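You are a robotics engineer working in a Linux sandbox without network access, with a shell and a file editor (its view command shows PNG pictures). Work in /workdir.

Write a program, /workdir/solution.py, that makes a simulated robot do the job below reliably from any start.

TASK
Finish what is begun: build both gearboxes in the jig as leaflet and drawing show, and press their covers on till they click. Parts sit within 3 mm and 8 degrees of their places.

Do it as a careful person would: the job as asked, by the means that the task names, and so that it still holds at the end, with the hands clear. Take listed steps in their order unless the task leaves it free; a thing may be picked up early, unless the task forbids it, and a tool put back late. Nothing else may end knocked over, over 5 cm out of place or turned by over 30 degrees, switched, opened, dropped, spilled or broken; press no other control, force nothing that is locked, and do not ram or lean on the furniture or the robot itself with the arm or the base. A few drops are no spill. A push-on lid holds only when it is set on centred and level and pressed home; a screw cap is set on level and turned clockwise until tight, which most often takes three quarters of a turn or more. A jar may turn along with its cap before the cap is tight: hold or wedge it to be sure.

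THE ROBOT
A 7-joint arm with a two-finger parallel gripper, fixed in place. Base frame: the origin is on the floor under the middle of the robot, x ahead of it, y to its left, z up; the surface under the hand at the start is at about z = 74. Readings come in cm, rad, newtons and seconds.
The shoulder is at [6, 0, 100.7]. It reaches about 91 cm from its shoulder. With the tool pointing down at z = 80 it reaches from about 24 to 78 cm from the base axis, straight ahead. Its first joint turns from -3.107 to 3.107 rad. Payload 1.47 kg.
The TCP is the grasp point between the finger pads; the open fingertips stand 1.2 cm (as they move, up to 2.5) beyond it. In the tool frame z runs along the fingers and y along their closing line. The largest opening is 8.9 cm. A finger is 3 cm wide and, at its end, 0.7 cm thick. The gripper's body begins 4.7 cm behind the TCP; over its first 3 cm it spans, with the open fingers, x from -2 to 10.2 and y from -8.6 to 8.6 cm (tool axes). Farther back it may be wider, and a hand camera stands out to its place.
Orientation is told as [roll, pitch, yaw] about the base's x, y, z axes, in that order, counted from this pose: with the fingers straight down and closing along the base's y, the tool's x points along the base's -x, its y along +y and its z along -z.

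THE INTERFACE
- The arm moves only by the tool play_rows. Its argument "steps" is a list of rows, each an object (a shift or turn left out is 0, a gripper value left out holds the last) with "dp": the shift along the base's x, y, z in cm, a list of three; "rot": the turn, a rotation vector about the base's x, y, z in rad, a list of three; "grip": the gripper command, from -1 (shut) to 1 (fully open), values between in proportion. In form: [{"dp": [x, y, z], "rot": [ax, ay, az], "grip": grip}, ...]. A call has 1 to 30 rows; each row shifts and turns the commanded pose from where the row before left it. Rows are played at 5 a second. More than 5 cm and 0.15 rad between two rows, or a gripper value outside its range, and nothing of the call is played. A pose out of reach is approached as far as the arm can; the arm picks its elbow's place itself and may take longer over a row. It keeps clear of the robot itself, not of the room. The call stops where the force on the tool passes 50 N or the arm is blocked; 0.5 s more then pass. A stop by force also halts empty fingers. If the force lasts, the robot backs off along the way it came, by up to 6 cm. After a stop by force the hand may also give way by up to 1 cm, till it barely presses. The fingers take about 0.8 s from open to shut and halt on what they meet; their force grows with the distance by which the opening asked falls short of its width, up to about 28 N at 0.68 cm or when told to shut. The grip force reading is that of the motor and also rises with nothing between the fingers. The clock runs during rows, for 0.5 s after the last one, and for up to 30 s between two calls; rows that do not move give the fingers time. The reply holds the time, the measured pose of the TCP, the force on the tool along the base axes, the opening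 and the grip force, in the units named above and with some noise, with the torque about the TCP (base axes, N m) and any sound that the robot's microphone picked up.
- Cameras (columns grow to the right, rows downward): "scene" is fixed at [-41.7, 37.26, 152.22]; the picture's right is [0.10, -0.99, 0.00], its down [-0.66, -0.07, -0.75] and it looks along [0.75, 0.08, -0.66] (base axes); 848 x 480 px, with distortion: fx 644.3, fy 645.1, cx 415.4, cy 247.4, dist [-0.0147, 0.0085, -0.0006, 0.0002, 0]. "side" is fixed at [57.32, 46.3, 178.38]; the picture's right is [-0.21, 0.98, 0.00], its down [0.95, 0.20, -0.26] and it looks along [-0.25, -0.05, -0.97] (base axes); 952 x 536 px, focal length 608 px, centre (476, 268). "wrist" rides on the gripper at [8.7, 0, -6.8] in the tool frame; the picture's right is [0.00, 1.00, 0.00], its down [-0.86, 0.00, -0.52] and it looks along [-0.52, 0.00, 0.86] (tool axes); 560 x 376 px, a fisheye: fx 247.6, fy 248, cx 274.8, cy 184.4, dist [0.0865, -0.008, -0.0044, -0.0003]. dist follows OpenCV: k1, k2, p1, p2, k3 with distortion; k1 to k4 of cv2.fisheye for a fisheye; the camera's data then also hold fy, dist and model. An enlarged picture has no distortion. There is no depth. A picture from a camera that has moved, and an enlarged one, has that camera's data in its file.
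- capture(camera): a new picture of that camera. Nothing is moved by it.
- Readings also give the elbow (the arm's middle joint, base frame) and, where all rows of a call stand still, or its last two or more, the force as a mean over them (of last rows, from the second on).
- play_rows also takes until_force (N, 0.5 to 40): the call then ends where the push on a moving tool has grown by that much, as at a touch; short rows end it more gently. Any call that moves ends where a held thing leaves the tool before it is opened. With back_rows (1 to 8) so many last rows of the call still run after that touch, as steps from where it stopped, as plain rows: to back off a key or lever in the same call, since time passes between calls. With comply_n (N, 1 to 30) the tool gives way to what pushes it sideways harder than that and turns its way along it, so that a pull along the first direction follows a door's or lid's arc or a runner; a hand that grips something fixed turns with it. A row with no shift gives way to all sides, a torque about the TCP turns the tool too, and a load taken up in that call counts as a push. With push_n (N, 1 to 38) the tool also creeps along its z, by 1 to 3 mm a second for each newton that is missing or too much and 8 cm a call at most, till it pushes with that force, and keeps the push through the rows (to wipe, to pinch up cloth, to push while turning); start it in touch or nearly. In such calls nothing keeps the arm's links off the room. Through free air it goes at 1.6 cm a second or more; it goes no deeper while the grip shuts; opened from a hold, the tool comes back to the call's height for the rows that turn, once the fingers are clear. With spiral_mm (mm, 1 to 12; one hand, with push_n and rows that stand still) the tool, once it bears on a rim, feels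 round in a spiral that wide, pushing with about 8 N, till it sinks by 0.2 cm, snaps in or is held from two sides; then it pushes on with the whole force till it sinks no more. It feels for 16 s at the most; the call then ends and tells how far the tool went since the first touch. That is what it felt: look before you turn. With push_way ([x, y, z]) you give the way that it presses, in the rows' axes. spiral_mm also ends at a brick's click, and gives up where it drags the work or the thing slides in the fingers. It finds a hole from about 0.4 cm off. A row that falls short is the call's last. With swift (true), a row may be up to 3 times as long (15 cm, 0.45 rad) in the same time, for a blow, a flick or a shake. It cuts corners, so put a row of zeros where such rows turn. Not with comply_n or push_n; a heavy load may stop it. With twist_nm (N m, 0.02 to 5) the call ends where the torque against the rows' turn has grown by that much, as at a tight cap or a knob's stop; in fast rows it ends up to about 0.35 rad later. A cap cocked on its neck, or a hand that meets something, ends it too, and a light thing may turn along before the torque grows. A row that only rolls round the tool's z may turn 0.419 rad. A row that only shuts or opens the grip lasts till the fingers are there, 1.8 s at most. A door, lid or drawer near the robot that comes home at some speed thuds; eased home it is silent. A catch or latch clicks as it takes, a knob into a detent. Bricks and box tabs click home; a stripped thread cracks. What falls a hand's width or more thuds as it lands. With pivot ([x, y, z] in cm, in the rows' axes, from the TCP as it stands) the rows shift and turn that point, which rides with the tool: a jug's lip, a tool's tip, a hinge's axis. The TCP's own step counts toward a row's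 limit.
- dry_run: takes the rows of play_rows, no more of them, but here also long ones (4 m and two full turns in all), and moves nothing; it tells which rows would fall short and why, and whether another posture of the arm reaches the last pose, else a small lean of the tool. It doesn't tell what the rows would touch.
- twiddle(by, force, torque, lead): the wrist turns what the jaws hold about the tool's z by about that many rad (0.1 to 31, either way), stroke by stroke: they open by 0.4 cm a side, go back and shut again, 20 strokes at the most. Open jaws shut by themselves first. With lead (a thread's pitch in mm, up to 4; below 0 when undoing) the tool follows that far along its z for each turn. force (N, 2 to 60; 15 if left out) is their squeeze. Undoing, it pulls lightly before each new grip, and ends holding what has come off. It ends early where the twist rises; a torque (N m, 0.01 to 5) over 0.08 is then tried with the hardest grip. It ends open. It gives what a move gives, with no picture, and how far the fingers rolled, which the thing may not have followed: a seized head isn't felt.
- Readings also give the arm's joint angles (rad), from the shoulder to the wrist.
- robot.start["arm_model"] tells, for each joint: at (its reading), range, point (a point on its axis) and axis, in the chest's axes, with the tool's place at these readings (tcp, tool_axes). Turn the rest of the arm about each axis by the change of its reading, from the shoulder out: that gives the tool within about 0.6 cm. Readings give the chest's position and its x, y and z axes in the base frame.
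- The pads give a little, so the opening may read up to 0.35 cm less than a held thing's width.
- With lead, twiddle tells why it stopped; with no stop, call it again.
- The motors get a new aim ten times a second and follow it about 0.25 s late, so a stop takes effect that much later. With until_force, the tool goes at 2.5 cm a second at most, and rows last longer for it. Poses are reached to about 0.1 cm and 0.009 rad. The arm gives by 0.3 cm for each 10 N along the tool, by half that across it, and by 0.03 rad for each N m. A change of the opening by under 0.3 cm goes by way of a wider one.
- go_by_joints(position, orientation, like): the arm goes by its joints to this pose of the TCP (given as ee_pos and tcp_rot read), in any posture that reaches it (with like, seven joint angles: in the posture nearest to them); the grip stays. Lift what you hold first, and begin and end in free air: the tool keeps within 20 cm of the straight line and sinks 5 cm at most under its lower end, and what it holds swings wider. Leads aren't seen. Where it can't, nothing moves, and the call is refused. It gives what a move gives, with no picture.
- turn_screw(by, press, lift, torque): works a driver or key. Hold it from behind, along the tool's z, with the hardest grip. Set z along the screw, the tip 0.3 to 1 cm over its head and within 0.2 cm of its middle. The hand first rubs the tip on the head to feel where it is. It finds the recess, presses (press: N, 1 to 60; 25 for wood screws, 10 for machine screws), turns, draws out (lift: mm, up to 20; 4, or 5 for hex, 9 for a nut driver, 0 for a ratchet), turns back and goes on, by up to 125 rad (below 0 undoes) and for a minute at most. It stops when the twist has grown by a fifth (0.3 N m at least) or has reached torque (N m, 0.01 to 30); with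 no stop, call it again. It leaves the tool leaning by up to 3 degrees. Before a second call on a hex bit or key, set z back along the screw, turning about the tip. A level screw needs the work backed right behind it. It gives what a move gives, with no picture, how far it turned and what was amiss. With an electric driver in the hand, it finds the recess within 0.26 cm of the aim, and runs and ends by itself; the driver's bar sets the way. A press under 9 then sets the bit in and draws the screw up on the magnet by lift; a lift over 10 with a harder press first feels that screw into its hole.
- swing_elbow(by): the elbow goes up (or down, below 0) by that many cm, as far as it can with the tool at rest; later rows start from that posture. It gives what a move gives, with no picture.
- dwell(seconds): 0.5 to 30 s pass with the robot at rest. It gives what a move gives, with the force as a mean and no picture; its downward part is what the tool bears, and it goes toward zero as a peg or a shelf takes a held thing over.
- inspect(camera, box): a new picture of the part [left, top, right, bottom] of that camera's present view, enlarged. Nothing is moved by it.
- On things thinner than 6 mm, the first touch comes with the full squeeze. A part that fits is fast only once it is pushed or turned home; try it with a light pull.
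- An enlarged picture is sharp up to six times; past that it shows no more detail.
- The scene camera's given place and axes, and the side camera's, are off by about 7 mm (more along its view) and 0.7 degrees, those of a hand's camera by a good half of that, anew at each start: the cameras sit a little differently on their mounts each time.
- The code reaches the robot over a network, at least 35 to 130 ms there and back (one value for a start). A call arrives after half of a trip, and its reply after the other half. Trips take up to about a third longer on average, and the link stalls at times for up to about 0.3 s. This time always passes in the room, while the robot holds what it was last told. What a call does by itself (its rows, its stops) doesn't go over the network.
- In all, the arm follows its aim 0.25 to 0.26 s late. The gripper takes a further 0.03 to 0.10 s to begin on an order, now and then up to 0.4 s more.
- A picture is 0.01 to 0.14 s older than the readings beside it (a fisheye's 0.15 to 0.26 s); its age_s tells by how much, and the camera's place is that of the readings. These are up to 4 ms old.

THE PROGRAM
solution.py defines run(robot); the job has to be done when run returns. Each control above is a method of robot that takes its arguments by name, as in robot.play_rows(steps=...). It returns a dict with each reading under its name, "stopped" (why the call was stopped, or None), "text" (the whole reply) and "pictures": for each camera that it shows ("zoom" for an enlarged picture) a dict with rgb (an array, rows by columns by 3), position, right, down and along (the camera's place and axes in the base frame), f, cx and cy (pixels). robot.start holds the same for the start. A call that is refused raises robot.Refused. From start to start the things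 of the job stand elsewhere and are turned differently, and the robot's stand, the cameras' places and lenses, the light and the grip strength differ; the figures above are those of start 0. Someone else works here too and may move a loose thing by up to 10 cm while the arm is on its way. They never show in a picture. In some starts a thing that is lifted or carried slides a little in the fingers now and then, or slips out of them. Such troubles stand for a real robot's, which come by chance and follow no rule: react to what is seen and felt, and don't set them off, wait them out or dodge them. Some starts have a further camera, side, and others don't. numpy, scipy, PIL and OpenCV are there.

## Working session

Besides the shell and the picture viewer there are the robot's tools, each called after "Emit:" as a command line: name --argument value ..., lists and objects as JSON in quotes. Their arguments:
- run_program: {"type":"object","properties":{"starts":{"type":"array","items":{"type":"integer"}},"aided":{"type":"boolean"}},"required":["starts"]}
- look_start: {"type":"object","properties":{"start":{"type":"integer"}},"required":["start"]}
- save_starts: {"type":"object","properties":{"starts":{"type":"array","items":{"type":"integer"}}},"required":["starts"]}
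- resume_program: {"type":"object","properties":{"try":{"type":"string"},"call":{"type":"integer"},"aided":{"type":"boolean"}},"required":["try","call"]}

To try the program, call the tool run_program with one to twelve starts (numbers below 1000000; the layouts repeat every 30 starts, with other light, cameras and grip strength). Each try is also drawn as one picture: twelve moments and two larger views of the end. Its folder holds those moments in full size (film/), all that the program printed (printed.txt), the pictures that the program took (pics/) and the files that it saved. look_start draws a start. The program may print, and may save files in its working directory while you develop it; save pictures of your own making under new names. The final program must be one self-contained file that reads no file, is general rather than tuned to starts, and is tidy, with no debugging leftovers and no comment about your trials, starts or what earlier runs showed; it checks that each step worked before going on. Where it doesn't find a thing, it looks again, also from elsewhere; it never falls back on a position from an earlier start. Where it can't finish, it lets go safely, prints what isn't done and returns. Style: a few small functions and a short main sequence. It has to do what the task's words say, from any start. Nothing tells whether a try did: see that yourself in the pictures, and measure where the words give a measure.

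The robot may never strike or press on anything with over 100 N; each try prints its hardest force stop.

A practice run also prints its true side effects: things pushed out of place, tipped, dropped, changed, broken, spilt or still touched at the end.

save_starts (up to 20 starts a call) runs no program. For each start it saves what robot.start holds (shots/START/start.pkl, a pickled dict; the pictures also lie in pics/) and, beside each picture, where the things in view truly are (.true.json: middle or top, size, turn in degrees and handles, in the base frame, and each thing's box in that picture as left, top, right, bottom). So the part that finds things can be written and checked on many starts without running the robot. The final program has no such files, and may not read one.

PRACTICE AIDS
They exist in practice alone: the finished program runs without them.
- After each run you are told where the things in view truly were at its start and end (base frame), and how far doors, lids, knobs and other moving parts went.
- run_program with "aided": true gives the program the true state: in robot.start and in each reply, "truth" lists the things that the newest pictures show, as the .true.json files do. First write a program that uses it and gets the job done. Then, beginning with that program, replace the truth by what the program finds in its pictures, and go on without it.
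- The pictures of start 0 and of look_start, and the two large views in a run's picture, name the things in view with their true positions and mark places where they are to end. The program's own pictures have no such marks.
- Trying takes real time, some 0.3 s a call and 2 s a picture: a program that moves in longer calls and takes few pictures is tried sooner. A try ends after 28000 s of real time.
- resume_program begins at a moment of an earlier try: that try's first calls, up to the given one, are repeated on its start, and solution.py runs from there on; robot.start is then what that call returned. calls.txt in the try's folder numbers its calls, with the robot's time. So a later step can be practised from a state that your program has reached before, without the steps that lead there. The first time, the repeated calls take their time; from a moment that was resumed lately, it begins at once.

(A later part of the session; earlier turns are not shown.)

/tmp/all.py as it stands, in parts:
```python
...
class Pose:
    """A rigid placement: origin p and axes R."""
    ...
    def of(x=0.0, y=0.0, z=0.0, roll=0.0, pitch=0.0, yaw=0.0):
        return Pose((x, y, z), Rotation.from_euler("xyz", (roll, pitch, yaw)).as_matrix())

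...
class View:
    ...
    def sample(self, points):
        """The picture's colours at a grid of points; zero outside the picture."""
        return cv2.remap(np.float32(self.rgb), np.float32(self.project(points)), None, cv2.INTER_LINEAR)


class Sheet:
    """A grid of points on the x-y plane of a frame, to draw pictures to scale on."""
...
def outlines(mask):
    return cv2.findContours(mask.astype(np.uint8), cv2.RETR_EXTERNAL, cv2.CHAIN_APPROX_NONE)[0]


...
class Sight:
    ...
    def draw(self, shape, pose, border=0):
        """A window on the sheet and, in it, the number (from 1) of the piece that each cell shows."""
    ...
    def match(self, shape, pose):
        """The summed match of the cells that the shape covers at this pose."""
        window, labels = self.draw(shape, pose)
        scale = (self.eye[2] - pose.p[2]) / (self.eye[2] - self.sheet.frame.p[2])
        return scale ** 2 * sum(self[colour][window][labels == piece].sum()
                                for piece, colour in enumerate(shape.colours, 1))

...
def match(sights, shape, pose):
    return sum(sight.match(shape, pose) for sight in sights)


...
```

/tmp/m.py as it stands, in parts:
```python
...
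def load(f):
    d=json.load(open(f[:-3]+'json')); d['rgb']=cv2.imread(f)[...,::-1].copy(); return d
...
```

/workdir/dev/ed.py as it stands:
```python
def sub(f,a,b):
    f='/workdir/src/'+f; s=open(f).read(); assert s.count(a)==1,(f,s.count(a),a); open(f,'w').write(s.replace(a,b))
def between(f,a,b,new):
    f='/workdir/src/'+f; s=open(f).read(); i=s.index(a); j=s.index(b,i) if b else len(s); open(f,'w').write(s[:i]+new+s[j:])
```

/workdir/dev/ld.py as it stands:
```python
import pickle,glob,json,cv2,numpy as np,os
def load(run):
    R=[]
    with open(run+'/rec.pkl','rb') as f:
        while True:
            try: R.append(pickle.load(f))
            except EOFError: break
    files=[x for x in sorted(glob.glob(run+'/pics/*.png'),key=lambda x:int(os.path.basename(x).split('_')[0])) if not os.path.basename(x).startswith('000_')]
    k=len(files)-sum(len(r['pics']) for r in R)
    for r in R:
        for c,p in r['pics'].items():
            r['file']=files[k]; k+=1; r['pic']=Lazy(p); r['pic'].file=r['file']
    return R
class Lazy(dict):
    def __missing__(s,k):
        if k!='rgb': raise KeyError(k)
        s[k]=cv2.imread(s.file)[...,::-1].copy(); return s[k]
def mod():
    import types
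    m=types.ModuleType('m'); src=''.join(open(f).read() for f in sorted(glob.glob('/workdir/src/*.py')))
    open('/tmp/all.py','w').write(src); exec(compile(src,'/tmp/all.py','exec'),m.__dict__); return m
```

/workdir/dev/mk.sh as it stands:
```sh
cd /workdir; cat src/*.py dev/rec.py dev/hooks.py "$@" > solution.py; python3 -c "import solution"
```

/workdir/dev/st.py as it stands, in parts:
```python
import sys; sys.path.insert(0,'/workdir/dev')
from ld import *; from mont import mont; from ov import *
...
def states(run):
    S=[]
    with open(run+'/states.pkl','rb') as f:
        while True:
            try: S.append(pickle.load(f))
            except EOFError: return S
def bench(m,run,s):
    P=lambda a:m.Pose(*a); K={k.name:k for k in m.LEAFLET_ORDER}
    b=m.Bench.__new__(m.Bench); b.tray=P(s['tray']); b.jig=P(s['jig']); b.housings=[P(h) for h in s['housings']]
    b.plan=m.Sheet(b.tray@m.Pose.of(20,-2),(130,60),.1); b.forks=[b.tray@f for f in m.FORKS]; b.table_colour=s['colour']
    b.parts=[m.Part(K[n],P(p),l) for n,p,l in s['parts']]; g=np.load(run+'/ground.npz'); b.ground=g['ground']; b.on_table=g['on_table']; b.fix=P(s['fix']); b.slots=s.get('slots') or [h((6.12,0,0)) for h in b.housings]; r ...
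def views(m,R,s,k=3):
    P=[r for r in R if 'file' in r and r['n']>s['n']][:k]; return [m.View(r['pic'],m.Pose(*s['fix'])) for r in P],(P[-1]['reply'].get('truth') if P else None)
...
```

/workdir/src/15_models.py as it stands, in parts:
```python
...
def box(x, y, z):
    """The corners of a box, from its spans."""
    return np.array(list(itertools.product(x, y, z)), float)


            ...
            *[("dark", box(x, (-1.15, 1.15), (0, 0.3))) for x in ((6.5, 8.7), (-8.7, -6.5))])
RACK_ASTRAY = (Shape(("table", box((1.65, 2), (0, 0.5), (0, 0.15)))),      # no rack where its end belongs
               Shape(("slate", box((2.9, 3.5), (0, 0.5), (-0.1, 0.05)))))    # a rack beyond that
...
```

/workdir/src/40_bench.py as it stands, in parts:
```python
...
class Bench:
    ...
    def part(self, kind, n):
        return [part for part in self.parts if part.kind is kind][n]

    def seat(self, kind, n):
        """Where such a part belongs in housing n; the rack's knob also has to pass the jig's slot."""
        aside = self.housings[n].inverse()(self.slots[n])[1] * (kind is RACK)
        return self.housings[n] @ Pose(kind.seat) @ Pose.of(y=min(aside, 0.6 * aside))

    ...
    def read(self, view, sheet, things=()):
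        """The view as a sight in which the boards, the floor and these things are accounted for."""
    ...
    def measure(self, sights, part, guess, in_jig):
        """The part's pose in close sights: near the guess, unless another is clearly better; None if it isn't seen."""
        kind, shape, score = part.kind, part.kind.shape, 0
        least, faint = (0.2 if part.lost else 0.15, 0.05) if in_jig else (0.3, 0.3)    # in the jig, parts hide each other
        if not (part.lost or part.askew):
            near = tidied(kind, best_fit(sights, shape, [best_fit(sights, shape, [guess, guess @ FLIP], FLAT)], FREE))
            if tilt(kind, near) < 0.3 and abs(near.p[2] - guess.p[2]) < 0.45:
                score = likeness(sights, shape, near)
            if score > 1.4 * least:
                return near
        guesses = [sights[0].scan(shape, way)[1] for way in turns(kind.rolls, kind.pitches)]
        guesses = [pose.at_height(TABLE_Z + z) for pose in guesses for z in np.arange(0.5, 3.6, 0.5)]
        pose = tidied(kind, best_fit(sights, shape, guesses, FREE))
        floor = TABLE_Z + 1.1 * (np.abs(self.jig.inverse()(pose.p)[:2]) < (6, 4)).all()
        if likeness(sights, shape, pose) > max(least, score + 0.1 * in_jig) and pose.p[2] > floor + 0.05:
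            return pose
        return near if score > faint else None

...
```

Emit:
run_program --starts '[75,79,80,81,82,83,84,85]' --aided true

```text
start 75: the program ran to its end; ended at 536 s after 368 calls; force stops 0; side effects: none; picture: runs/037_start75/film.png
truly, at the start (base frame, cm): housing half middle [53.6, 33.7, 75.4], turned -45.0 degrees; can motor middle [49.2, 51.4, 74.8], turned -156.0 degrees; crown wheel middle [36.6, 56.2, 75.6], turned -45.0 degrees; stop pawl middle [39.7, 53.1, 75.5], turned -45.0 degrees; step wheel middle [42.8, 50.0, 75.6], turned -45.0 degrees; cam wheel middle [45.9, 46.9, 75.6], turned -45.0 degrees; slide rack middle [51.3, 10.4, 74.3], turned -142.0 degrees; housing half middle [50.5, 30.6, 75.4], turned -45.0 degrees; can motor middle [28.0, 34.6, 74.8], turned -40.0 degrees; crown wheel middle [33.0, 52.7, 75.6], turned -45.0 degrees; stop pawl middle [36.1, 49.6, 75.5], turned -45.0 degrees; step wheel middle [39.3, 46.4, 75.6], turned -45.0 degrees; cam wheel middle [42.4, 43.3, 75.6], turned -45.0 degrees; slide rack middle [51.0, 24.0, 74.3], turned -35.0 degrees; housing cover middle [62.5, 20.5, 74.5], turned -137.0 degrees; housing cover middle [69.6, 0.5, 74.5], turned -78.0 degrees
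truly, at the end (base frame, cm): housing half middle [53.5, 33.7, 75.4], turned -45.0 degrees; can motor middle [49.2, 51.4, 74.8], turned -156.0 degrees; crown wheel middle [36.6, 56.2, 75.6], turned -45.0 degrees; stop pawl middle [39.7, 53.1, 75.5], turned -45.0 degrees; step wheel middle [42.8, 50.0, 75.6], turned -45.0 degrees; cam wheel middle [45.9, 46.9, 75.6], turned -45.0 degrees; slide rack middle [56.7, 30.6, 75.4], turned -45.0 degrees; housing half middle [50.5, 30.5, 75.4], turned -45.0 degrees; can motor middle [28.0, 34.6, 74.8], turned -40.0 degrees; crown wheel middle [33.0, 52.7, 75.6], turned -45.0 degrees; stop pawl middle [36.1, 49.6, 75.5], turned -45.0 degrees; step wheel middle [39.3, 46.4, 75.6], turned -45.0 degrees; cam wheel middle [42.4, 43.3, 75.6], turned -45.0 degrees; slide rack middle [53.4, 27.4, 75.4], turned -45.0 degrees; housing cover middle [50.5, 30.5, 76.5], turned -45.0 degrees; housing cover middle [53.5, 33.7, 76.5], turned -45.0 degrees
Both gearboxes are built, and their covers have clicked on.

start 79: the program ran to its end; ended at 574 s after 394 calls; force stops 0; side effects: none; picture: runs/037_start79/film.png
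truly, at the start (base frame, cm): housing half middle [39.5, 40.8, 75.4], turned -45.0 degrees; can motor middle [25.2, 42.0, 74.8], turned -29.0 degrees; crown wheel middle [22.4, 63.3, 75.6], turned -45.0 degrees; stop pawl middle [25.5, 60.2, 75.5], turned -45.0 degrees; step wheel middle [28.6, 57.1, 75.6], turned -45.0 degrees; cam wheel middle [31.8, 53.9, 75.6], turned -45.0 degrees; slide rack middle [31.0, 30.8, 74.3], turned 85.0 degrees; housing half middle [36.4, 37.7, 75.4], turned -45.0 degrees; can motor middle [43.7, 47.2, 74.8], turned 143.0 degrees; crown wheel middle [18.9, 59.7, 75.6], turned -45.0 degrees; stop pawl middle [22.0, 56.6, 75.5], turned -45.0 degrees; step wheel middle [25.1, 53.5, 75.6], turned -45.0 degrees; cam wheel middle [28.2, 50.4, 75.6], turned -45.0 degrees; slide rack middle [54.8, 12.8, 74.3], turned 46.0 degrees; housing cover middle [21.8, 35.0, 74.5], turned 99.0 degrees; housing cover middle [60.8, 5.7, 74.5], turned 23.0 degrees
truly, at the end (base frame, cm): housing half middle [39.4, 40.8, 75.4], turned -45.0 degrees; can motor middle [25.2, 42.0, 74.8], turned -29.0 degrees; crown wheel middle [22.4, 63.3, 75.6], turned -45.0 degrees; stop pawl middle [25.5, 60.2, 75.5], turned -45.0 degrees; step wheel middle [28.6, 57.1, 75.6], turned -45.0 degrees; cam wheel middle [31.8, 53.9, 75.6], turned -45.0 degrees; slide rack middle [42.1, 37.8, 75.4], turned -42.0 degrees; housing half middle [36.4, 37.7, 75.4], turned -45.0 degrees; can motor middle [43.7, 47.2, 74.8], turned 143.0 degrees; crown wheel middle [18.9, 59.7, 75.6], turned -45.0 degrees; stop pawl middle [22.0, 56.6, 75.5], turned -45.0 degrees; step wheel middle [25.1, 53.5, 75.6], turned -45.0 degrees; cam wheel middle [28.2, 50.4, 75.6], turned -45.0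 degrees; slide rack middle [39.5, 34.6, 75.4], turned -46.0 degrees; housing cover middle [39.4, 40.8, 76.5], turned -45.0 degrees; housing cover middle [60.8, 5.7, 74.5], turned 23.0 degrees
Stopped, as a rack stands out from under its cover, and doesn't slide in. Not done: cover 1, cover 2

start 80: the program ran to its end; ended at 683 s after 453 calls; force stops 0; side effects: none; picture: runs/037_start80/film.png
truly, at the start (base frame, cm): housing half middle [46.8, -19.1, 75.4], turned -90.0 degrees; can motor middle [34.2, -9.0, 74.8], turned 92.0 degrees; crown wheel middle [50.6, 8.9, 75.6], turned -90.0 degrees; stop pawl middle [50.6, 4.5, 75.5], turned -90.0 degrees; step wheel middle [50.6, 0.1, 75.6], turned -90.0 degrees; cam wheel middle [50.6, -4.3, 75.6], turned -90.0 degrees; slide rack middle [33.1, -31.0, 74.3], turned 14.0 degrees; housing half middle [42.4, -19.1, 75.4], turned -90.0 degrees; can motor middle [31.2, 15.7, 74.8], turned 98.0 degrees; crown wheel middle [45.6, 8.9, 75.6], turned -90.0 degrees; stop pawl middle [45.6, 4.5, 75.5], turned -90.0 degrees; step wheel middle [45.6, 0.1, 75.6], turned -90.0 degrees; cam wheel middle [45.6, -4.3, 75.6], turned -90.0 degrees; slide rack middle [53.6, -18.8, 74.3], turned 92.0 degrees; housing cover middle [32.4, -21.3, 74.5], turned 158.0 degrees; housing cover middle [34.6, -39.7, 74.5], turned 76.0 degrees
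truly, at the end (base frame, cm): housing half middle [46.9, -19.0, 75.4], turned -90.0 degrees; can motor middle [34.2, -9.0, 74.8], turned 92.0 degrees; crown wheel middle [50.6, 8.9, 75.6], turned -90.0 degrees; stop pawl middle [50.6, 4.5, 75.5], turned -90.0 degrees; step wheel middle [50.6, 0.1, 75.6], turned -90.0 degrees; cam wheel middle [50.6, -4.3, 75.6], turned -90.0 degrees; slide rack middle [42.4, -23.4, 75.4], turned -86.0 degrees; housing half middle [42.4, -19.1, 75.4], turned -90.0 degrees; can motor middle [31.2, 15.7, 74.8], turned 98.0 degrees; crown wheel middle [45.6, 8.9, 75.6], turned -90.0 degrees; stop pawl middle [45.6, 4.5, 75.5], turned -90.0 degrees; step wheel middle [45.6, 0.1, 75.6], turned -90.0 degrees; cam wheel middle [45.6, -4.3, 75.6], turned -90.0 degrees; slide rack middle [46.9, -23.4, 75.4], turned -89.0 degrees; housing cover middle [42.4, -19.1, 76.5], turned -90.0 degrees; housing cover middle [46.9, -19.0, 76.5], turned -90.0 degrees
Both gearboxes are built, and their covers have clicked on.

start 81: the program ran to its end; ended at 682 s after 489 calls; force stops 0; side effects: none; picture: runs/037_start81/film.png
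truly, at the start (base frame, cm): housing half middle [53.6, 40.8, 75.4], turned -45.0 degrees; can motor middle [41.7, 36.4, 74.8], turned 23.0 degrees; crown wheel middle [36.6, 63.3, 75.6], turned -45.0 degrees; stop pawl middle [39.7, 60.2, 75.5], turned -45.0 degrees; step wheel middle [42.8, 57.1, 75.6], turned -45.0 degrees; cam wheel middle [45.9, 53.9, 75.6], turned -45.0 degrees; slide rack middle [54.0, 21.7, 74.3], turned 13.0 degrees; housing half middle [50.5, 37.7, 75.4], turned -45.0 degrees; can motor middle [27.8, 50.3, 74.8], turned 2.0 degrees; crown wheel middle [33.0, 59.7, 75.6], turned -45.0 degrees; stop pawl middle [36.1, 56.6, 75.5], turned -45.0 degrees; step wheel middle [39.3, 53.5, 75.6], turned -45.0 degrees; cam wheel middle [42.4, 50.4, 75.6], turned -45.0 degrees; slide rack middle [44.1, 31.0, 74.3], turned 147.0 degrees; housing cover middle [64.5, 12.3, 74.5], turned -137.0 degrees; housing cover middle [68.3, 32.0, 74.5], turned -101.0 degrees
truly, at the end (base frame, cm): housing half middle [53.6, 40.8, 75.4], turned -45.0 degrees; can motor middle [41.7, 36.4, 74.8], turned 23.0 degrees; crown wheel middle [36.6, 63.3, 75.6], turned -45.0 degrees; stop pawl middle [39.7, 60.2, 75.5], turned -45.0 degrees; step wheel middle [42.8, 57.1, 75.6], turned -45.0 degrees; cam wheel middle [45.9, 53.9, 75.6], turned -45.0 degrees; slide rack middle [56.5, 37.6, 75.4], turned -40.0 degrees; housing half middle [50.6, 37.8, 75.4], turned -45.0 degrees; can motor middle [27.8, 50.3, 74.8], turned 2.0 degrees; crown wheel middle [33.0, 59.7, 75.6], turned -45.0 degrees; stop pawl middle [36.1, 56.6, 75.5], turned -45.0 degrees; step wheel middle [39.3, 53.5, 75.6], turned -45.0 degrees; cam wheel middle [42.4, 50.4, 75.6], turned -45.0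 degrees; slide rack middle [53.6, 34.7, 75.4], turned -45.0 degrees; housing cover middle [50.6, 37.8, 76.5], turned -45.0 degrees; housing cover middle [53.6, 40.8, 76.5], turned -45.0 degrees
Both gearboxes are built, and their covers have clicked on.

start 82: the program ran to its end; ended at 636 s after 430 calls; force stops 0; side effects: none; picture: runs/037_start82/film.png
truly, at the start (base frame, cm): housing half middle [43.0, 44.3, 75.4], turned -45.0 degrees; can motor middle [18.9, 78.0, 74.8], turned -81.0 degrees; crown wheel middle [26.0, 66.8, 75.6], turned -45.0 degrees; stop pawl middle [29.1, 63.7, 75.5], turned -45.0 degrees; step wheel middle [32.2, 60.6, 75.6], turned -45.0 degrees; cam wheel middle [35.3, 57.5, 75.6], turned -45.0 degrees; slide rack middle [44.6, 56.1, 74.3], turned 134.0 degrees; housing half middle [39.9, 41.2, 75.4], turned -45.0 degrees; can motor middle [51.7, 32.2, 74.8], turned 122.0 degrees; crown wheel middle [22.4, 63.3, 75.6], turned -45.0 degrees; stop pawl middle [25.5, 60.2, 75.5], turned -45.0 degrees; step wheel middle [28.6, 57.1, 75.6], turned -45.0 degrees; cam wheel middle [31.8, 53.9, 75.6], turned -45.0 degrees; slide rack middle [51.1, 48.4, 74.3], turned -111.0 degrees; housing cover middle [69.2, 25.1, 74.5], turned 82.0 degrees; housing cover middle [38.7, 30.3, 74.5], turned 152.0 degrees
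truly, at the end (base frame, cm): housing half middle [43.0, 44.5, 75.4], turned -45.0 degrees; can motor middle [18.9, 78.0, 74.8], turned -81.0 degrees; crown wheel middle [26.0, 66.8, 75.6], turned -45.0 degrees; stop pawl middle [29.1, 63.7, 75.5], turned -45.0 degrees; step wheel middle [32.2, 60.6, 75.6], turned -45.0 degrees; cam wheel middle [35.3, 57.5, 75.6], turned -45.0 degrees; slide rack middle [42.8, 38.0, 75.4], turned -38.0 degrees; housing half middle [40.0, 41.2, 75.4], turned -45.0 degrees; can motor middle [51.7, 32.2, 74.8], turned 122.0 degrees; crown wheel middle [22.4, 63.3, 75.6], turned -45.0 degrees; stop pawl middle [25.5, 60.2, 75.5], turned -45.0 degrees; step wheel middle [28.6, 57.1, 75.6], turned -45.0 degrees; cam wheel middle [31.8, 53.9, 75.6], turned -45.0 degrees; slide rack middle [46.1, 41.3, 75.4], turned -43.0 degrees; housing cover middle [43.0, 44.5, 76.5], turned -45.0 degrees; housing cover middle [40.0, 41.2, 76.5], turned -46.0 degrees
Both gearboxes are built, and their covers have clicked on.

start 83: the program ran to its end; ended at 684 s after 471 calls; force stops 0; side effects: none; picture: runs/037_start83/film.png
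truly, at the start (base frame, cm): housing half middle [39.5, 33.7, 75.4], turned -45.0 degrees; can motor middle [30.6, 24.2, 74.8], turned 128.0 degrees; crown wheel middle [22.4, 56.2, 75.6], turned -45.0 degrees; stop pawl middle [25.5, 53.1, 75.5], turned -45.0 degrees; step wheel middle [28.6, 50.0, 75.6], turned -45.0 degrees; cam wheel middle [31.8, 46.9, 75.6], turned -45.0 degrees; slide rack middle [30.9, 15.6, 74.3], turned 114.0 degrees; housing half middle [36.4, 30.6, 75.4], turned -45.0 degrees; can motor middle [46.6, 36.2, 74.8], turned 44.0 degrees; crown wheel middle [18.9, 52.7, 75.6], turned -45.0 degrees; stop pawl middle [22.0, 49.6, 75.5], turned -45.0 degrees; step wheel middle [25.1, 46.5, 75.6], turned -45.0 degrees; cam wheel middle [28.2, 43.3, 75.6], turned -45.0 degrees; slide rack middle [44.9, 20.9, 74.3], turned 35.0 degrees; housing cover middle [60.4, 4.4, 74.5], turned -128.0 degrees; housing cover middle [59.7, 25.8, 74.5], turned -55.0 degrees
truly, at the end (base frame, cm): housing half middle [39.5, 33.9, 75.4], turned -45.0 degrees; can motor middle [30.6, 24.2, 74.8], turned 128.0 degrees; crown wheel middle [22.4, 56.2, 75.6], turned -45.0 degrees; stop pawl middle [25.5, 53.1, 75.5], turned -45.0 degrees; step wheel middle [28.6, 50.0, 75.6], turned -45.0 degrees; cam wheel middle [31.8, 46.9, 75.6], turned -45.0 degrees; slide rack middle [39.5, 27.7, 75.4], turned -45.0 degrees; housing half middle [36.5, 30.6, 75.4], turned -45.0 degrees; can motor middle [46.6, 36.2, 74.8], turned 44.0 degrees; crown wheel middle [18.9, 52.7, 75.6], turned -45.0 degrees; stop pawl middle [22.0, 49.6, 75.5], turned -45.0 degrees; step wheel middle [25.1, 46.5, 75.6], turned -45.0 degrees; cam wheel middle [28.2, 43.3, 75.6], turned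 -45.0 degrees; slide rack middle [42.4, 30.5, 75.4], turned -39.0 degrees; housing cover middle [39.5, 33.9, 76.5], turned -45.0 degrees; housing cover middle [36.5, 30.6, 76.5], turned -45.0 degrees
Both gearboxes are built, and their covers have clicked on.

start 84: the program ran to its end; ended at 636 s after 448 calls; force stops 0; side effects: none; picture: runs/037_start84/film.png
truly, at the start (base frame, cm): housing half middle [57.2, 30.2, 75.4], turned -45.0 degrees; can motor middle [43.7, 28.6, 74.8], turned -2.0 degrees; crown wheel middle [40.1, 52.7, 75.6], turned -45.0 degrees; stop pawl middle [43.2, 49.6, 75.5], turned -45.0 degrees; step wheel middle [46.3, 46.4, 75.6], turned -45.0 degrees; cam wheel middle [49.4, 43.3, 75.6], turned -45.0 degrees; slide rack middle [58.0, 1.9, 74.3], turned -81.0 degrees; housing half middle [54.0, 27.0, 75.4], turned -45.0 degrees; can motor middle [56.3, 43.2, 74.8], turned -134.0 degrees; crown wheel middle [36.6, 49.1, 75.6], turned -45.0 degrees; stop pawl middle [39.7, 46.0, 75.5], turned -45.0 degrees; step wheel middle [42.8, 42.9, 75.6], turned -45.0 degrees; cam wheel middle [45.9, 39.8, 75.6], turned -45.0 degrees; slide rack middle [74.6, 7.7, 74.3], turned 118.0 degrees; housing cover middle [60.2, 14.1, 74.5], turned -135.0 degrees; housing cover middle [47.8, 16.8, 74.5], turned -99.0 degrees
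truly, at the end (base frame, cm): housing half middle [57.1, 30.3, 75.4], turned -45.0 degrees; can motor middle [43.7, 28.6, 74.8], turned -2.0 degrees; crown wheel middle [40.1, 52.7, 75.6], turned -45.0 degrees; stop pawl middle [43.2, 49.6, 75.5], turned -45.0 degrees; step wheel middle [46.3, 46.4, 75.6], turned -45.0 degrees; cam wheel middle [49.4, 43.3, 75.6], turned -45.0 degrees; slide rack middle [60.2, 27.3, 75.4], turned -44.0 degrees; housing half middle [54.2, 27.1, 75.4], turned -45.0 degrees; can motor middle [56.3, 43.2, 74.8], turned -134.0 degrees; crown wheel middle [36.6, 49.1, 75.6], turned -45.0 degrees; stop pawl middle [39.7, 46.0, 75.5], turned -45.0 degrees; step wheel middle [42.8, 42.9, 75.6], turned -45.0 degrees; cam wheel middle [45.9, 39.8, 75.6], turned -45.0 degrees; slide rack middle [57.0, 23.9, 75.4], turned -43.0 degrees; housing cover middle [54.2, 27.1, 76.5], turned -45.0 degrees; housing cover middle [57.1, 30.3, 76.5], turned -45.0 degrees
Both gearboxes are built, and their covers have clicked on.

start 85: the program ran to its end; ended at 712 s after 459 calls; force stops 0; side effects: none; picture: runs/037_start85/film.png
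truly, at the start (base frame, cm): housing half middle [46.8, -4.1, 75.4], turned -90.0 degrees; can motor middle [39.9, 6.8, 74.8], turned 116.0 degrees; crown wheel middle [50.6, 23.9, 75.6], turned -90.0 degrees; stop pawl middle [50.6, 19.5, 75.5], turned -90.0 degrees; step wheel middle [50.6, 15.1, 75.6], turned -90.0 degrees; cam wheel middle [50.6, 10.7, 75.6], turned -90.0 degrees; slide rack middle [52.5, -4.0, 74.3], turned -36.0 degrees; housing half middle [42.4, -4.1, 75.4], turned -90.0 degrees; can motor middle [30.8, 21.8, 74.8], turned -109.0 degrees; crown wheel middle [45.6, 23.9, 75.6], turned -90.0 degrees; stop pawl middle [45.6, 19.5, 75.5], turned -90.0 degrees; step wheel middle [45.6, 15.1, 75.6], turned -90.0 degrees; cam wheel middle [45.6, 10.7, 75.6], turned -90.0 degrees; slide rack middle [36.3, -9.3, 74.3], turned 96.0 degrees; housing cover middle [48.5, -32.9, 74.5], turned 49.0 degrees; housing cover middle [36.1, -24.5, 74.5], turned -95.0 degrees
truly, at the end (base frame, cm): housing half middle [46.9, -4.1, 75.4], turned -90.0 degrees; can motor middle [39.9, 6.8, 74.8], turned 116.0 degrees; crown wheel middle [50.6, 23.9, 75.6], turned -90.0 degrees; stop pawl middle [50.6, 19.5, 75.5], turned -90.0 degrees; step wheel middle [50.6, 15.1, 75.6], turned -90.0 degrees; cam wheel middle [50.6, 10.7, 75.6], turned -90.0 degrees; slide rack middle [46.6, -8.4, 75.4], turned -89.0 degrees; housing half middle [42.4, -4.1, 75.4], turned -90.0 degrees; can motor middle [30.8, 21.8, 74.8], turned -109.0 degrees; crown wheel middle [45.6, 23.9, 75.6], turned -90.0 degrees; stop pawl middle [45.6, 19.5, 75.5], turned -90.0 degrees; step wheel middle [45.6, 15.1, 75.6], turned -90.0 degrees; cam wheel middle [45.6, 10.7, 75.6], turned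 -90.0 degrees; slide rack middle [42.2, -8.4, 75.4], turned -89.0 degrees; housing cover middle [46.9, -4.1, 76.5], turned -90.0 degrees; housing cover middle [42.4, -4.1, 76.5], turned -90.0 degrees
Both gearboxes are built, and their covers have clicked on.
```

```bash
cd /workdir; for r in runs/037_*; do echo "== $r"; grep -h "LAID\|ASTRAY\|rack seen\|SLID\|PRESS\|pressed" $r/log.txt | cut -c1-140 | sed 's/^\[\([0-9]*\) [0-9]*s\] */\1 /; s/ cov([^)]*)//' ; done
```

```text
== runs/037_start75
73 RACK LAID OUT 3.1
272 rack seen 0 [-0.98 -1.  ] h-0.06 rac(0.07,0.00,z1.4,0d)
274 SLID 0 0.5 h-0.06 rac(0.07,0.00,z1.4,0d) => h-0.06 rac(0.07,0.00,z1.4,0d)
278 pressed ['heard: snap']
291 rack seen 0 [-0.98 -1.  ] h-0.06 rac(0.14,0.07,z1.4,0d)
293 SLID 0 0.5 h0.02 rac(0.07,0.00,z1.4,0d) => h-0.06 rac(0.14,0.07,z1.4,0d)
343 rack seen 1 [-0.95 -1.  ] h0.02 rac(0.00,-0.07,z1.4,0d)
345 SLID 1 0.5 h0.02 rac(0.07,-0.14,z1.4,0d) => h0.02 rac(0.00,-0.07,z1.4,0d)
349 pressed ['heard: snap']
362 rack seen 1 [-0.85 -1.  ] h0.09 rac(-0.07,-0.14,z1.4,0d)
364 SLID 1 0.5 h0.09 rac(-0.07,-0.14,z1.4,0d) => h0.09 rac(-0.07,-0.14,z1.4,0d)
== runs/037_start79
75 RACK LAID OUT 3.7
218 SLIDE FAILED 0 0.5 h0.08 rac(4.18,0.01,z0.9,7d) => h0.08 rac(2.83,0.08,z1.1,8d)
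369 rack seen 0 [-0.89 -1.  ] h0.08 rac(0.00,-0.21,z1.4,3d)
371 SLID 0 0.5 h0.08 rac(0.00,-0.21,z1.4,3d) => h0.08 rac(0.00,-0.21,z1.4,3d)
375 pressed ['heard: snap']
388 ASTRAY 0 [ 0.2 -1. ] h-0.06 rac(-0.28,-0.21,z1.4,3d)
390 SLIDE FAILED 0 0.5 h-0.06 rac(0.00,-0.21,z1.4,3d) => h-0.06 rac(-0.28,-0.21,z1.4,3d)
== runs/037_start80
78 RACK LAID OUT 3.1
196 SLIDE FAILED 0 0.5 h0.06 rac(3.49,-0.10,z1.0,-1d) => h0.06 rac(2.89,0.00,z1.1,0d)
355 rack seen 0 [-0.85 -1.  ] h-0.04 rac(0.09,0.00,z1.4,1d)
357 SLID 0 0.5 h-0.04 rac(0.09,0.00,z1.4,1d) => h-0.04 rac(0.09,0.00,z1.4,1d)
361 pressed ['heard: snap']
374 rack seen 0 [-0.82 -1.  ] h-0.04 rac(0.09,0.00,z1.4,1d)
376 SLID 0 0.5 h-0.04 rac(0.09,0.00,z1.4,1d) => h-0.04 rac(0.09,0.00,z1.4,1d)
428 rack seen 1 [-0.67 -1.  ] h0.06 rac(-0.01,0.00,z1.4,3d)
430 SLID 1 0.5 h0.06 rac(-0.01,0.00,z1.4,3d) => h0.06 rac(-0.01,0.00,z1.4,3d)
434 pressed ['heard: snap']
447 rack seen 1 [-0.65 -1.  ] h0.06 rac(-0.01,0.00,z1.4,4d)
449 SLID 1 0.5 h0.06 rac(-0.01,0.00,z1.4,4d) => h0.06 rac(-0.01,0.00,z1.4,4d)
== runs/037_start81
73 RACK LAID OUT 3.1
229 ASTRAY 0 [-0.66  0.71] h-0.06 rac(3.47,0.14,z1.0,0d)
231 SLIDE FAILED 0 0.5 h-0.06 rac(3.61,0.14,z1.0,1d) => h-0.06 rac(3.47,0.14,z1.0,0d)
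377 rack seen 0 [-0.97 -1.  ] h-0.13 rac(0.07,-0.14,z1.4,5d)
379 SLID 0 0.5 h-0.13 rac(0.07,-0.14,z1.4,5d) => h-0.13 rac(0.07,-0.14,z1.4,5d)
383 pressed ['heard: snap']
396 rack seen 0 [-0.97 -1.  ] h-0.06 rac(0.00,-0.21,z1.4,5d)
398 SLID 0 0.5 h-0.06 rac(0.00,-0.21,z1.4,5d) => h-0.06 rac(0.00,-0.21,z1.4,5d)
411 rack seen 1 [-0.98 -1.  ] h-0.05 rac(0.14,-0.07,z1.4,1d)
413 SLID 1 0 h-0.05 rac(0.14,-0.07,z1.4,0d) => h-0.05 rac(0.14,-0.07,z1.4,1d)
464 rack seen 1 [-0.98 -1.  ] h-0.05 rac(0.00,-0.07,z1.4,0d)
466 SLID 1 0.5 h-0.05 rac(0.14,-0.07,z1.4,0d) => h-0.05 rac(0.00,-0.07,z1.4,0d)
470 pressed ['heard: snap']
483 rack seen 1 [-0.8 -1. ] h-0.05 rac(0.00,-0.07,z1.4,0d)
485 SLID 1 0.5 h-0.05 rac(0.14,-0.07,z1.4,0d) => h-0.05 rac(0.00,-0.07,z1.4,0d)
== runs/037_start82
73 RACK LAID OUT 2.6
205 SLIDE FAILED 0 0.5 h0.08 rac(3.26,0.08,z1.0,1d) => h0.01 rac(2.90,0.15,z1.1,1d)
336 rack seen 0 [-0.75 -1.  ] h0.01 rac(-0.07,-0.14,z1.4,8d)
338 SLID 0 0.5 h0.01 rac(0.00,-0.07,z1.4,8d) => h0.01 rac(-0.07,-0.14,z1.4,8d)
342 pressed ['heard: snap']
355 rack seen 0 [-0.79 -1.  ] h0.01 rac(-0.07,-0.28,z1.4,7d)
357 SLID 0 0.5 h0.01 rac(-0.07,-0.28,z1.4,7d) => h0.01 rac(-0.07,-0.28,z1.4,7d)
405 rack seen 1 [-0.64 -1.  ] h-0.21 rac(0.14,0.07,z1.4,3d)
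407 SLID 1 0.5 h0.00 rac(0.14,-0.07,z1.4,3d) => h-0.21 rac(0.14,0.07,z1.4,3d)
411 pressed ['heard: snap']
424 rack seen 1 [-0.68 -1.  ] h-0.14 rac(0.07,0.00,z1.4,2d)
426 SLID 1 0.5 h-0.14 rac(0.07,0.00,z1.4,2d) => h-0.14 rac(0.07,0.00,z1.4,2d)
== runs/037_start83
73 RACK LAID OUT 2.6
186 SLIDE FAILED 0 0.5 h0.08 rac(3.40,-0.06,z1.0,-2d) => h0.08 rac(2.90,0.01,z1.2,-1d)
317 rack seen 0 [-0.88 -1.  ] h0.01 rac(0.15,-0.35,z1.4,5d)
319 SLID 0 0 h0.08 rac(0.15,-0.35,z1.4,5d) => h0.01 rac(0.15,-0.35,z1.4,5d)
367 rack seen 0 [-0.92 -1.  ] h0.01 rac(0.15,-0.35,z1.4,5d)
369 SLID 0 0.5 h0.01 rac(0.15,-0.35,z1.4,5d) => h0.01 rac(0.15,-0.35,z1.4,5d)
373 pressed ['heard: snap']
386 rack seen 0 [-1. -1.] h0.01 rac(0.15,-0.35,z1.4,6d)
388 SLID 0 0.5 h0.08 rac(0.07,-0.28,z1.4,6d) => h0.01 rac(0.15,-0.35,z1.4,6d)
446 rack seen 1 [-0.55 -1.  ] h0.23 rac(-0.14,0.07,z1.4,0d)
448 SLID 1 0.5 h0.23 rac(-0.14,0.07,z1.4,0d) => h0.23 rac(-0.14,0.07,z1.4,0d)
452 pressed ['heard: snap']
465 rack seen 1 [-0.47 -1.  ] h0.23 rac(-0.14,0.07,z1.4,0d)
467 SLID 1 0.5 h0.23 rac(-0.14,0.07,z1.4,0d) => h0.23 rac(-0.14,0.07,z1.4,0d)
== runs/037_start84
73 RACK LAID OUT 6.5
195 ASTRAY 0 [ 1. -1.] h0.06 
197 SLIDE FAILED 0 0.5 h0.06 => h0.06 
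336 rack seen 0 [-0.7 -1. ] h-0.08 rac(0.07,0.00,z1.4,1d)
338 SLID 0 0.5 h-0.08 rac(0.07,0.00,z1.4,1d) => h-0.08 rac(0.07,0.00,z1.4,1d)
342 pressed ['heard: snap']
355 rack seen 0 [-0.67 -1.  ] h-0.08 rac(0.00,0.07,z1.4,1d)
357 SLID 0 0.5 h-0.08 rac(0.00,0.07,z1.4,1d) => h-0.08 rac(0.00,0.07,z1.4,1d)
423 rack seen 1 [-0.67 -1.  ] h-0.01 rac(-0.07,-0.14,z1.4,2d)
425 SLID 1 0.5 h-0.01 rac(-0.07,-0.14,z1.4,2d) => h-0.01 rac(-0.07,-0.14,z1.4,2d)
429 pressed ['heard: snap']
442 rack seen 1 [-0.88 -1.  ] h0.13 rac(-0.07,-0.28,z1.4,2d)
444 SLID 1 0.5 h0.13 rac(-0.07,-0.28,z1.4,2d) => h0.13 rac(-0.07,-0.28,z1.4,2d)
== runs/037_start85
78 RACK LAID OUT 2.6
186 SLIDE FAILED 0 0.5 h0.06 rac(3.19,0.10,z1.1,0d) => h0.06 rac(3.39,0.20,z1.0,0d)
358 rack seen 0 [-0.75 -1.  ] h0.06 rac(-0.01,-0.20,z1.4,0d)
360 SLID 0 0.5 h0.06 rac(0.09,-0.20,z1.4,0d) => h0.06 rac(-0.01,-0.20,z1.4,0d)
364 pressed ['heard: snap']
377 rack seen 0 [-0.8 -1. ] h0.06 rac(-0.01,-0.30,z1.4,1d)
379 SLID 0 0.5 h0.06 rac(-0.01,-0.30,z1.4,0d) => h0.06 rac(-0.01,-0.30,z1.4,1d)
434 rack seen 1 [-0.7 -1. ] h0.06 rac(-0.01,-0.20,z1.4,1d)
436 SLID 1 0.5 h0.06 rac(0.09,-0.20,z1.4,1d) => h0.06 rac(-0.01,-0.20,z1.4,1d)
440 pressed ['heard: snap']
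453 rack seen 1 [-0.88 -1.  ] h0.06 rac(-0.01,-0.20,z1.4,1d)
455 SLID 1 0.5 h0.06 rac(-0.01,-0.20,z1.4,1d) => h0.06 rac(-0.01,-0.20,z1.4,1d)
```

```bash
cd /workdir && cat > dev/t_astray.py <<'E'
import sys; sys.path.insert(0,'/workdir/dev')
from st import *
m=mod(); ims=[]
for run in sys.argv[1:]:
    R=load(run); out=[]
    for s in states(run):
        if s['kind']!='astray': continue
        b=bench(m,run,s); V,T=views(m,R,s,1); seat=b.seat(m.RACK,s['h']); sheet=m.Sheet(seat@m.Pose.of(2.5),(5,5),.03)
        q=b.read(V[0],sheet); im=V[0].sample(sheet.points).astype(np.uint8)[...,::-1].copy(); sc=[]
        im=cv2.resize(im,None,fx=1.5,fy=1.5)
        for sh in m.RACK_ASTRAY:
            w,l=q.draw(sh,seat); sc.append(q.match(sh,seat)/(l>0).sum())
            c=max(m.outlines(l>0),key=len)+(w[1].start,w[0].start); cv2.polylines(im,[(c*1.5).astype(np.int32)],True,(0,0,255))
        cv2.putText(im,'%s %d %.1f %.1f'%(run[-2:],s['n'],*sc),(3,14),0,.5,(255,255,255)); ims.append(im); out.append('%.1f/%.1f'%tuple(sc))
    print(run,*out)
while len(ims)%7: ims.append(ims[0]*0)
cv2.imwrite('v/a.jpg',np.vstack([np.hstack(ims[i:i+7]) for i in range(0,len(ims),7)]),[1,85])
E
python3 dev/t_astray.py runs/037_*; for r in runs/030_* runs/031_* runs/036_*; do for n in 0 1; do grep -h "SLID $n 0.5" $r/log.txt | tail -1 | sed 's/.*=> h[-0-9.]* rac//' ; done; done | tr '\n' ' '
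```

```text
runs/037_start75 -1.0/-1.0 -1.0/-1.0 -0.9/-1.0 -0.9/-1.0
runs/037_start79 -0.9/-1.0 0.2/-1.0
runs/037_start80 -0.8/-1.0 -0.8/-1.0 -0.7/-1.0 -0.6/-1.0
runs/037_start81 -0.7/0.7 -1.0/-1.0 -1.0/-1.0 -1.0/-1.0 -1.0/-1.0 -0.8/-1.0
runs/037_start82 -0.8/-1.0 -0.8/-1.0 -0.6/-1.0 -0.7/-1.0
runs/037_start83 -0.9/-1.0 -0.9/-1.0 -1.0/-1.0 -0.6/-1.0 -0.5/-1.0
runs/037_start84 1.0/-1.0 -0.7/-1.0 -0.7/-1.0 -0.7/-1.0 -0.9/-1.0
runs/037_start85 -0.7/-1.0 -0.8/-1.0 -0.7/-1.0 -0.9/-1.0
(-0.07,0.00,z1.4,0d) (0.00,-0.07,z1.4,0d) (-0.07,-0.14,z1.4,0d) (-0.14,-0.21,z1.4,-1d) (0.14,-0.21,z1.4,1d) (0.14,-0.07,z1.4,1d) (-0.11,0.00,z1.4,0d) (0.09,-0.20,z1.4,-2d) (0.07,0.00,z1.4,0d) (0.07,0.00,z1.4,0d) (0.07,-0.14,z1.4,1d) (-0.07,-0.00,z1.4,0d) (0.14,-0.07,z1.4,0d) (0.07,-0.14,z1.4,0d) (-0.14,-0.07,z1.4,1d) (0.14,-0.07,z1.4,0d) (0.14,-0.07,z1.4,0d) (0.07,0.00,z1.4,0d) (-0.07,0.00,z1.4,0d) (-0.07,0.00,z1.4,0d) (-0.07,0.00,z1.4,0d) (0.07,-0.14,z1.4,0d) (0.07,-0.14,z1.4,0d) (-0.11,-0.10,z1.4,0d) (-0.11,-0.10,z1.4,0d) (-0.07,-0.14,z1.4,0d) (0.07,-0.14,z1.4,0d) (-0.14,0.08,z1.4,0d) (0.07,0.01,z1.4,0d) (0.00,-0.07,z1.4,0d) (0.07,-0.14,z1.4,1d) 
```

View /workdir/v/a.jpg

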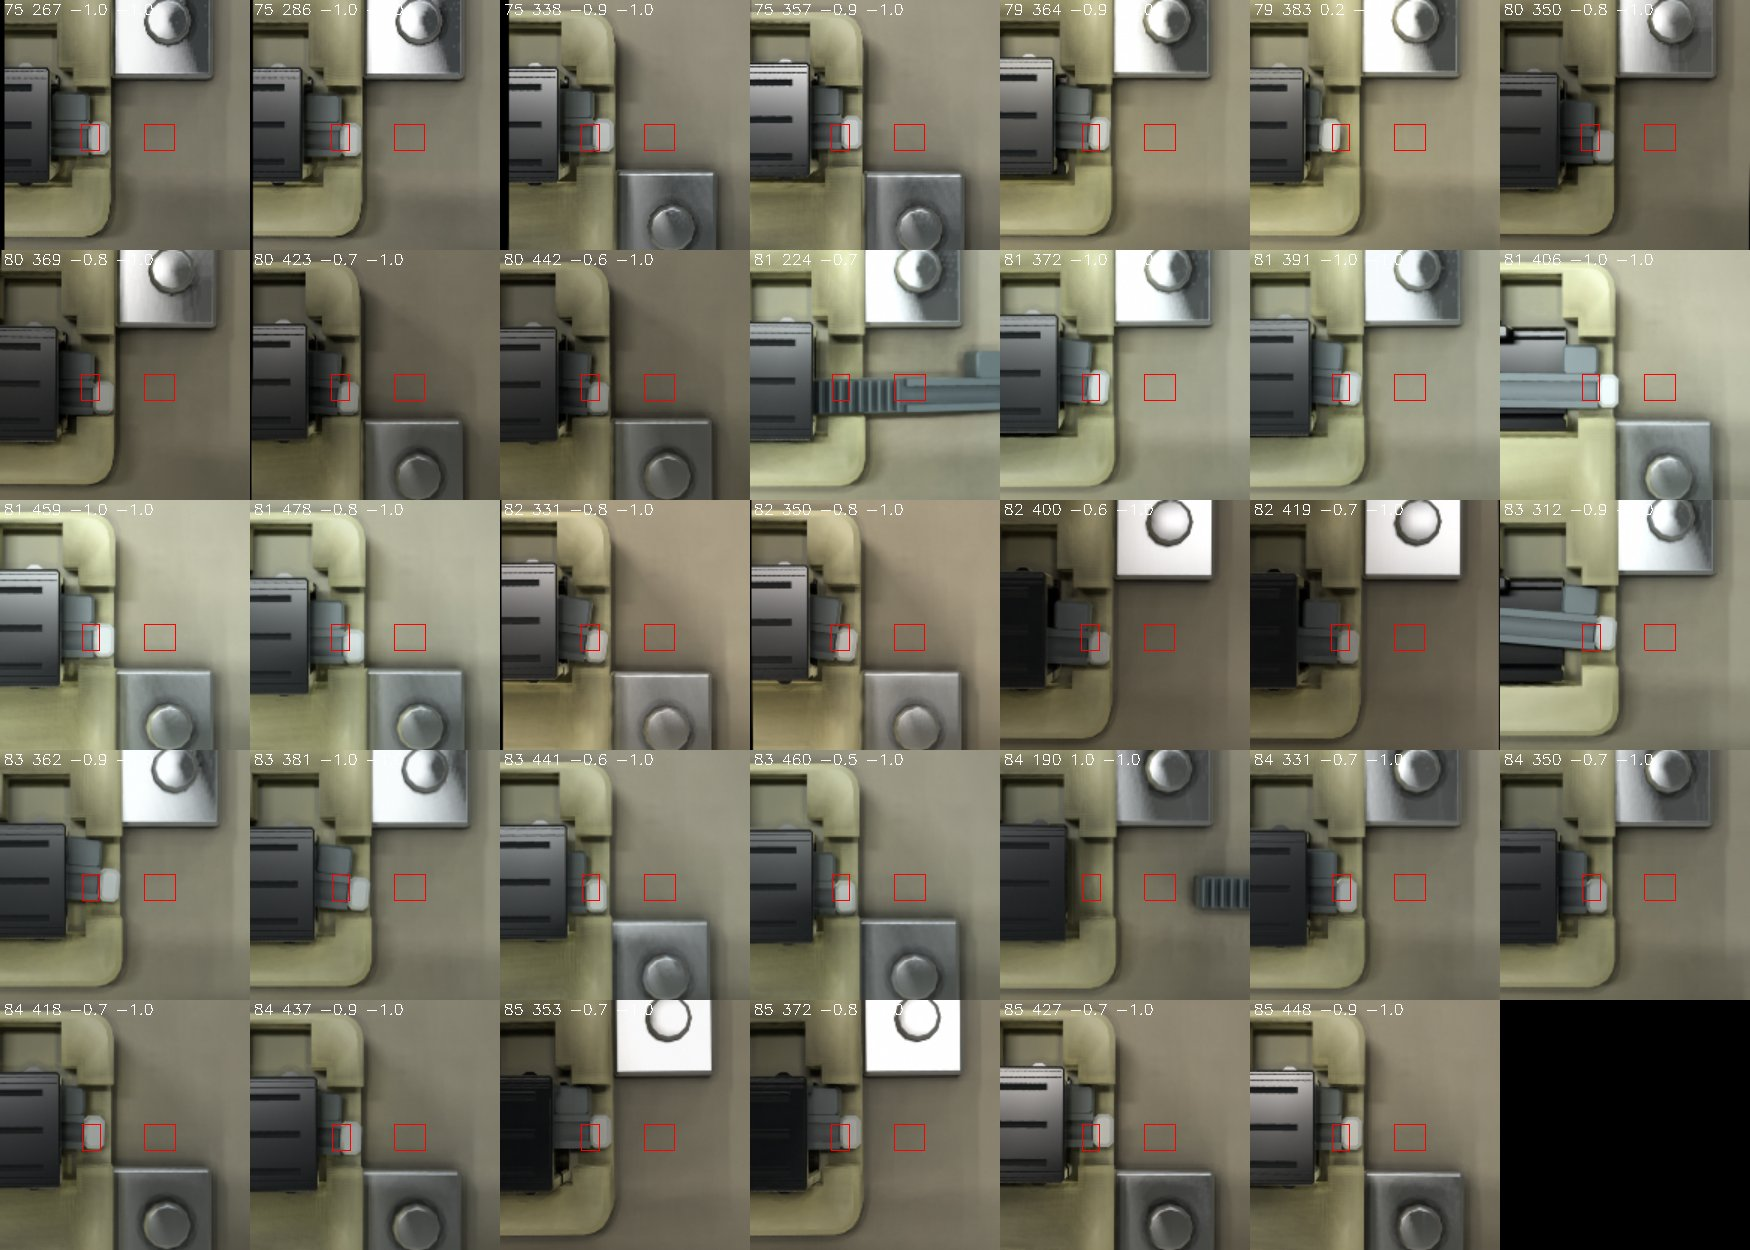

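```bash
cd /workdir && cat > /tmp/e.py <<'E'
import sys; sys.path.insert(0,'/workdir/dev')
from ed import *
sub('15_models.py','box((1.65, 2), (0, 0.5), (0, 0.15)))),      #','box((1.5, 1.85), (0, 0.5), (0, 0.15)))),    #')
sub('40_bench.py','''        least, faint = (0.2 if part.lost else 0.15, 0.05) if in_jig else (0.3, 0.3)    # in the jig, parts hide each other
''','''        least, faint = (0.2 if part.lost else 0.15, 0.05) if in_jig else (0.3, 0.3)    # seated parts hide each other
''')
E
python3 /tmp/e.py; awk 'length>120{print FILENAME": "FNR}' src/*.py; python3 dev/t_astray.py runs/037_*; bash dev/mk.sh
```

```text
runs/037_start75 -1.0/-1.0 -1.0/-1.0 -1.0/-1.0 -0.9/-1.0
runs/037_start79 -0.9/-1.0 -0.6/-1.0
runs/037_start80 -1.0/-1.0 -1.0/-1.0 -0.9/-1.0 -0.9/-1.0
runs/037_start81 -0.7/0.7 -1.0/-1.0 -1.0/-1.0 -1.0/-1.0 -1.0/-1.0 -1.0/-1.0
runs/037_start82 -0.9/-1.0 -0.9/-1.0 -0.8/-1.0 -0.9/-1.0
runs/037_start83 -0.9/-1.0 -0.9/-1.0 -1.0/-1.0 -0.7/-1.0 -0.7/-1.0
runs/037_start84 1.0/-1.0 -0.8/-1.0 -0.9/-1.0 -0.7/-1.0 -0.9/-1.0
runs/037_start85 -0.9/-1.0 -0.9/-1.0 -0.9/-1.0 -1.0/-1.0
```

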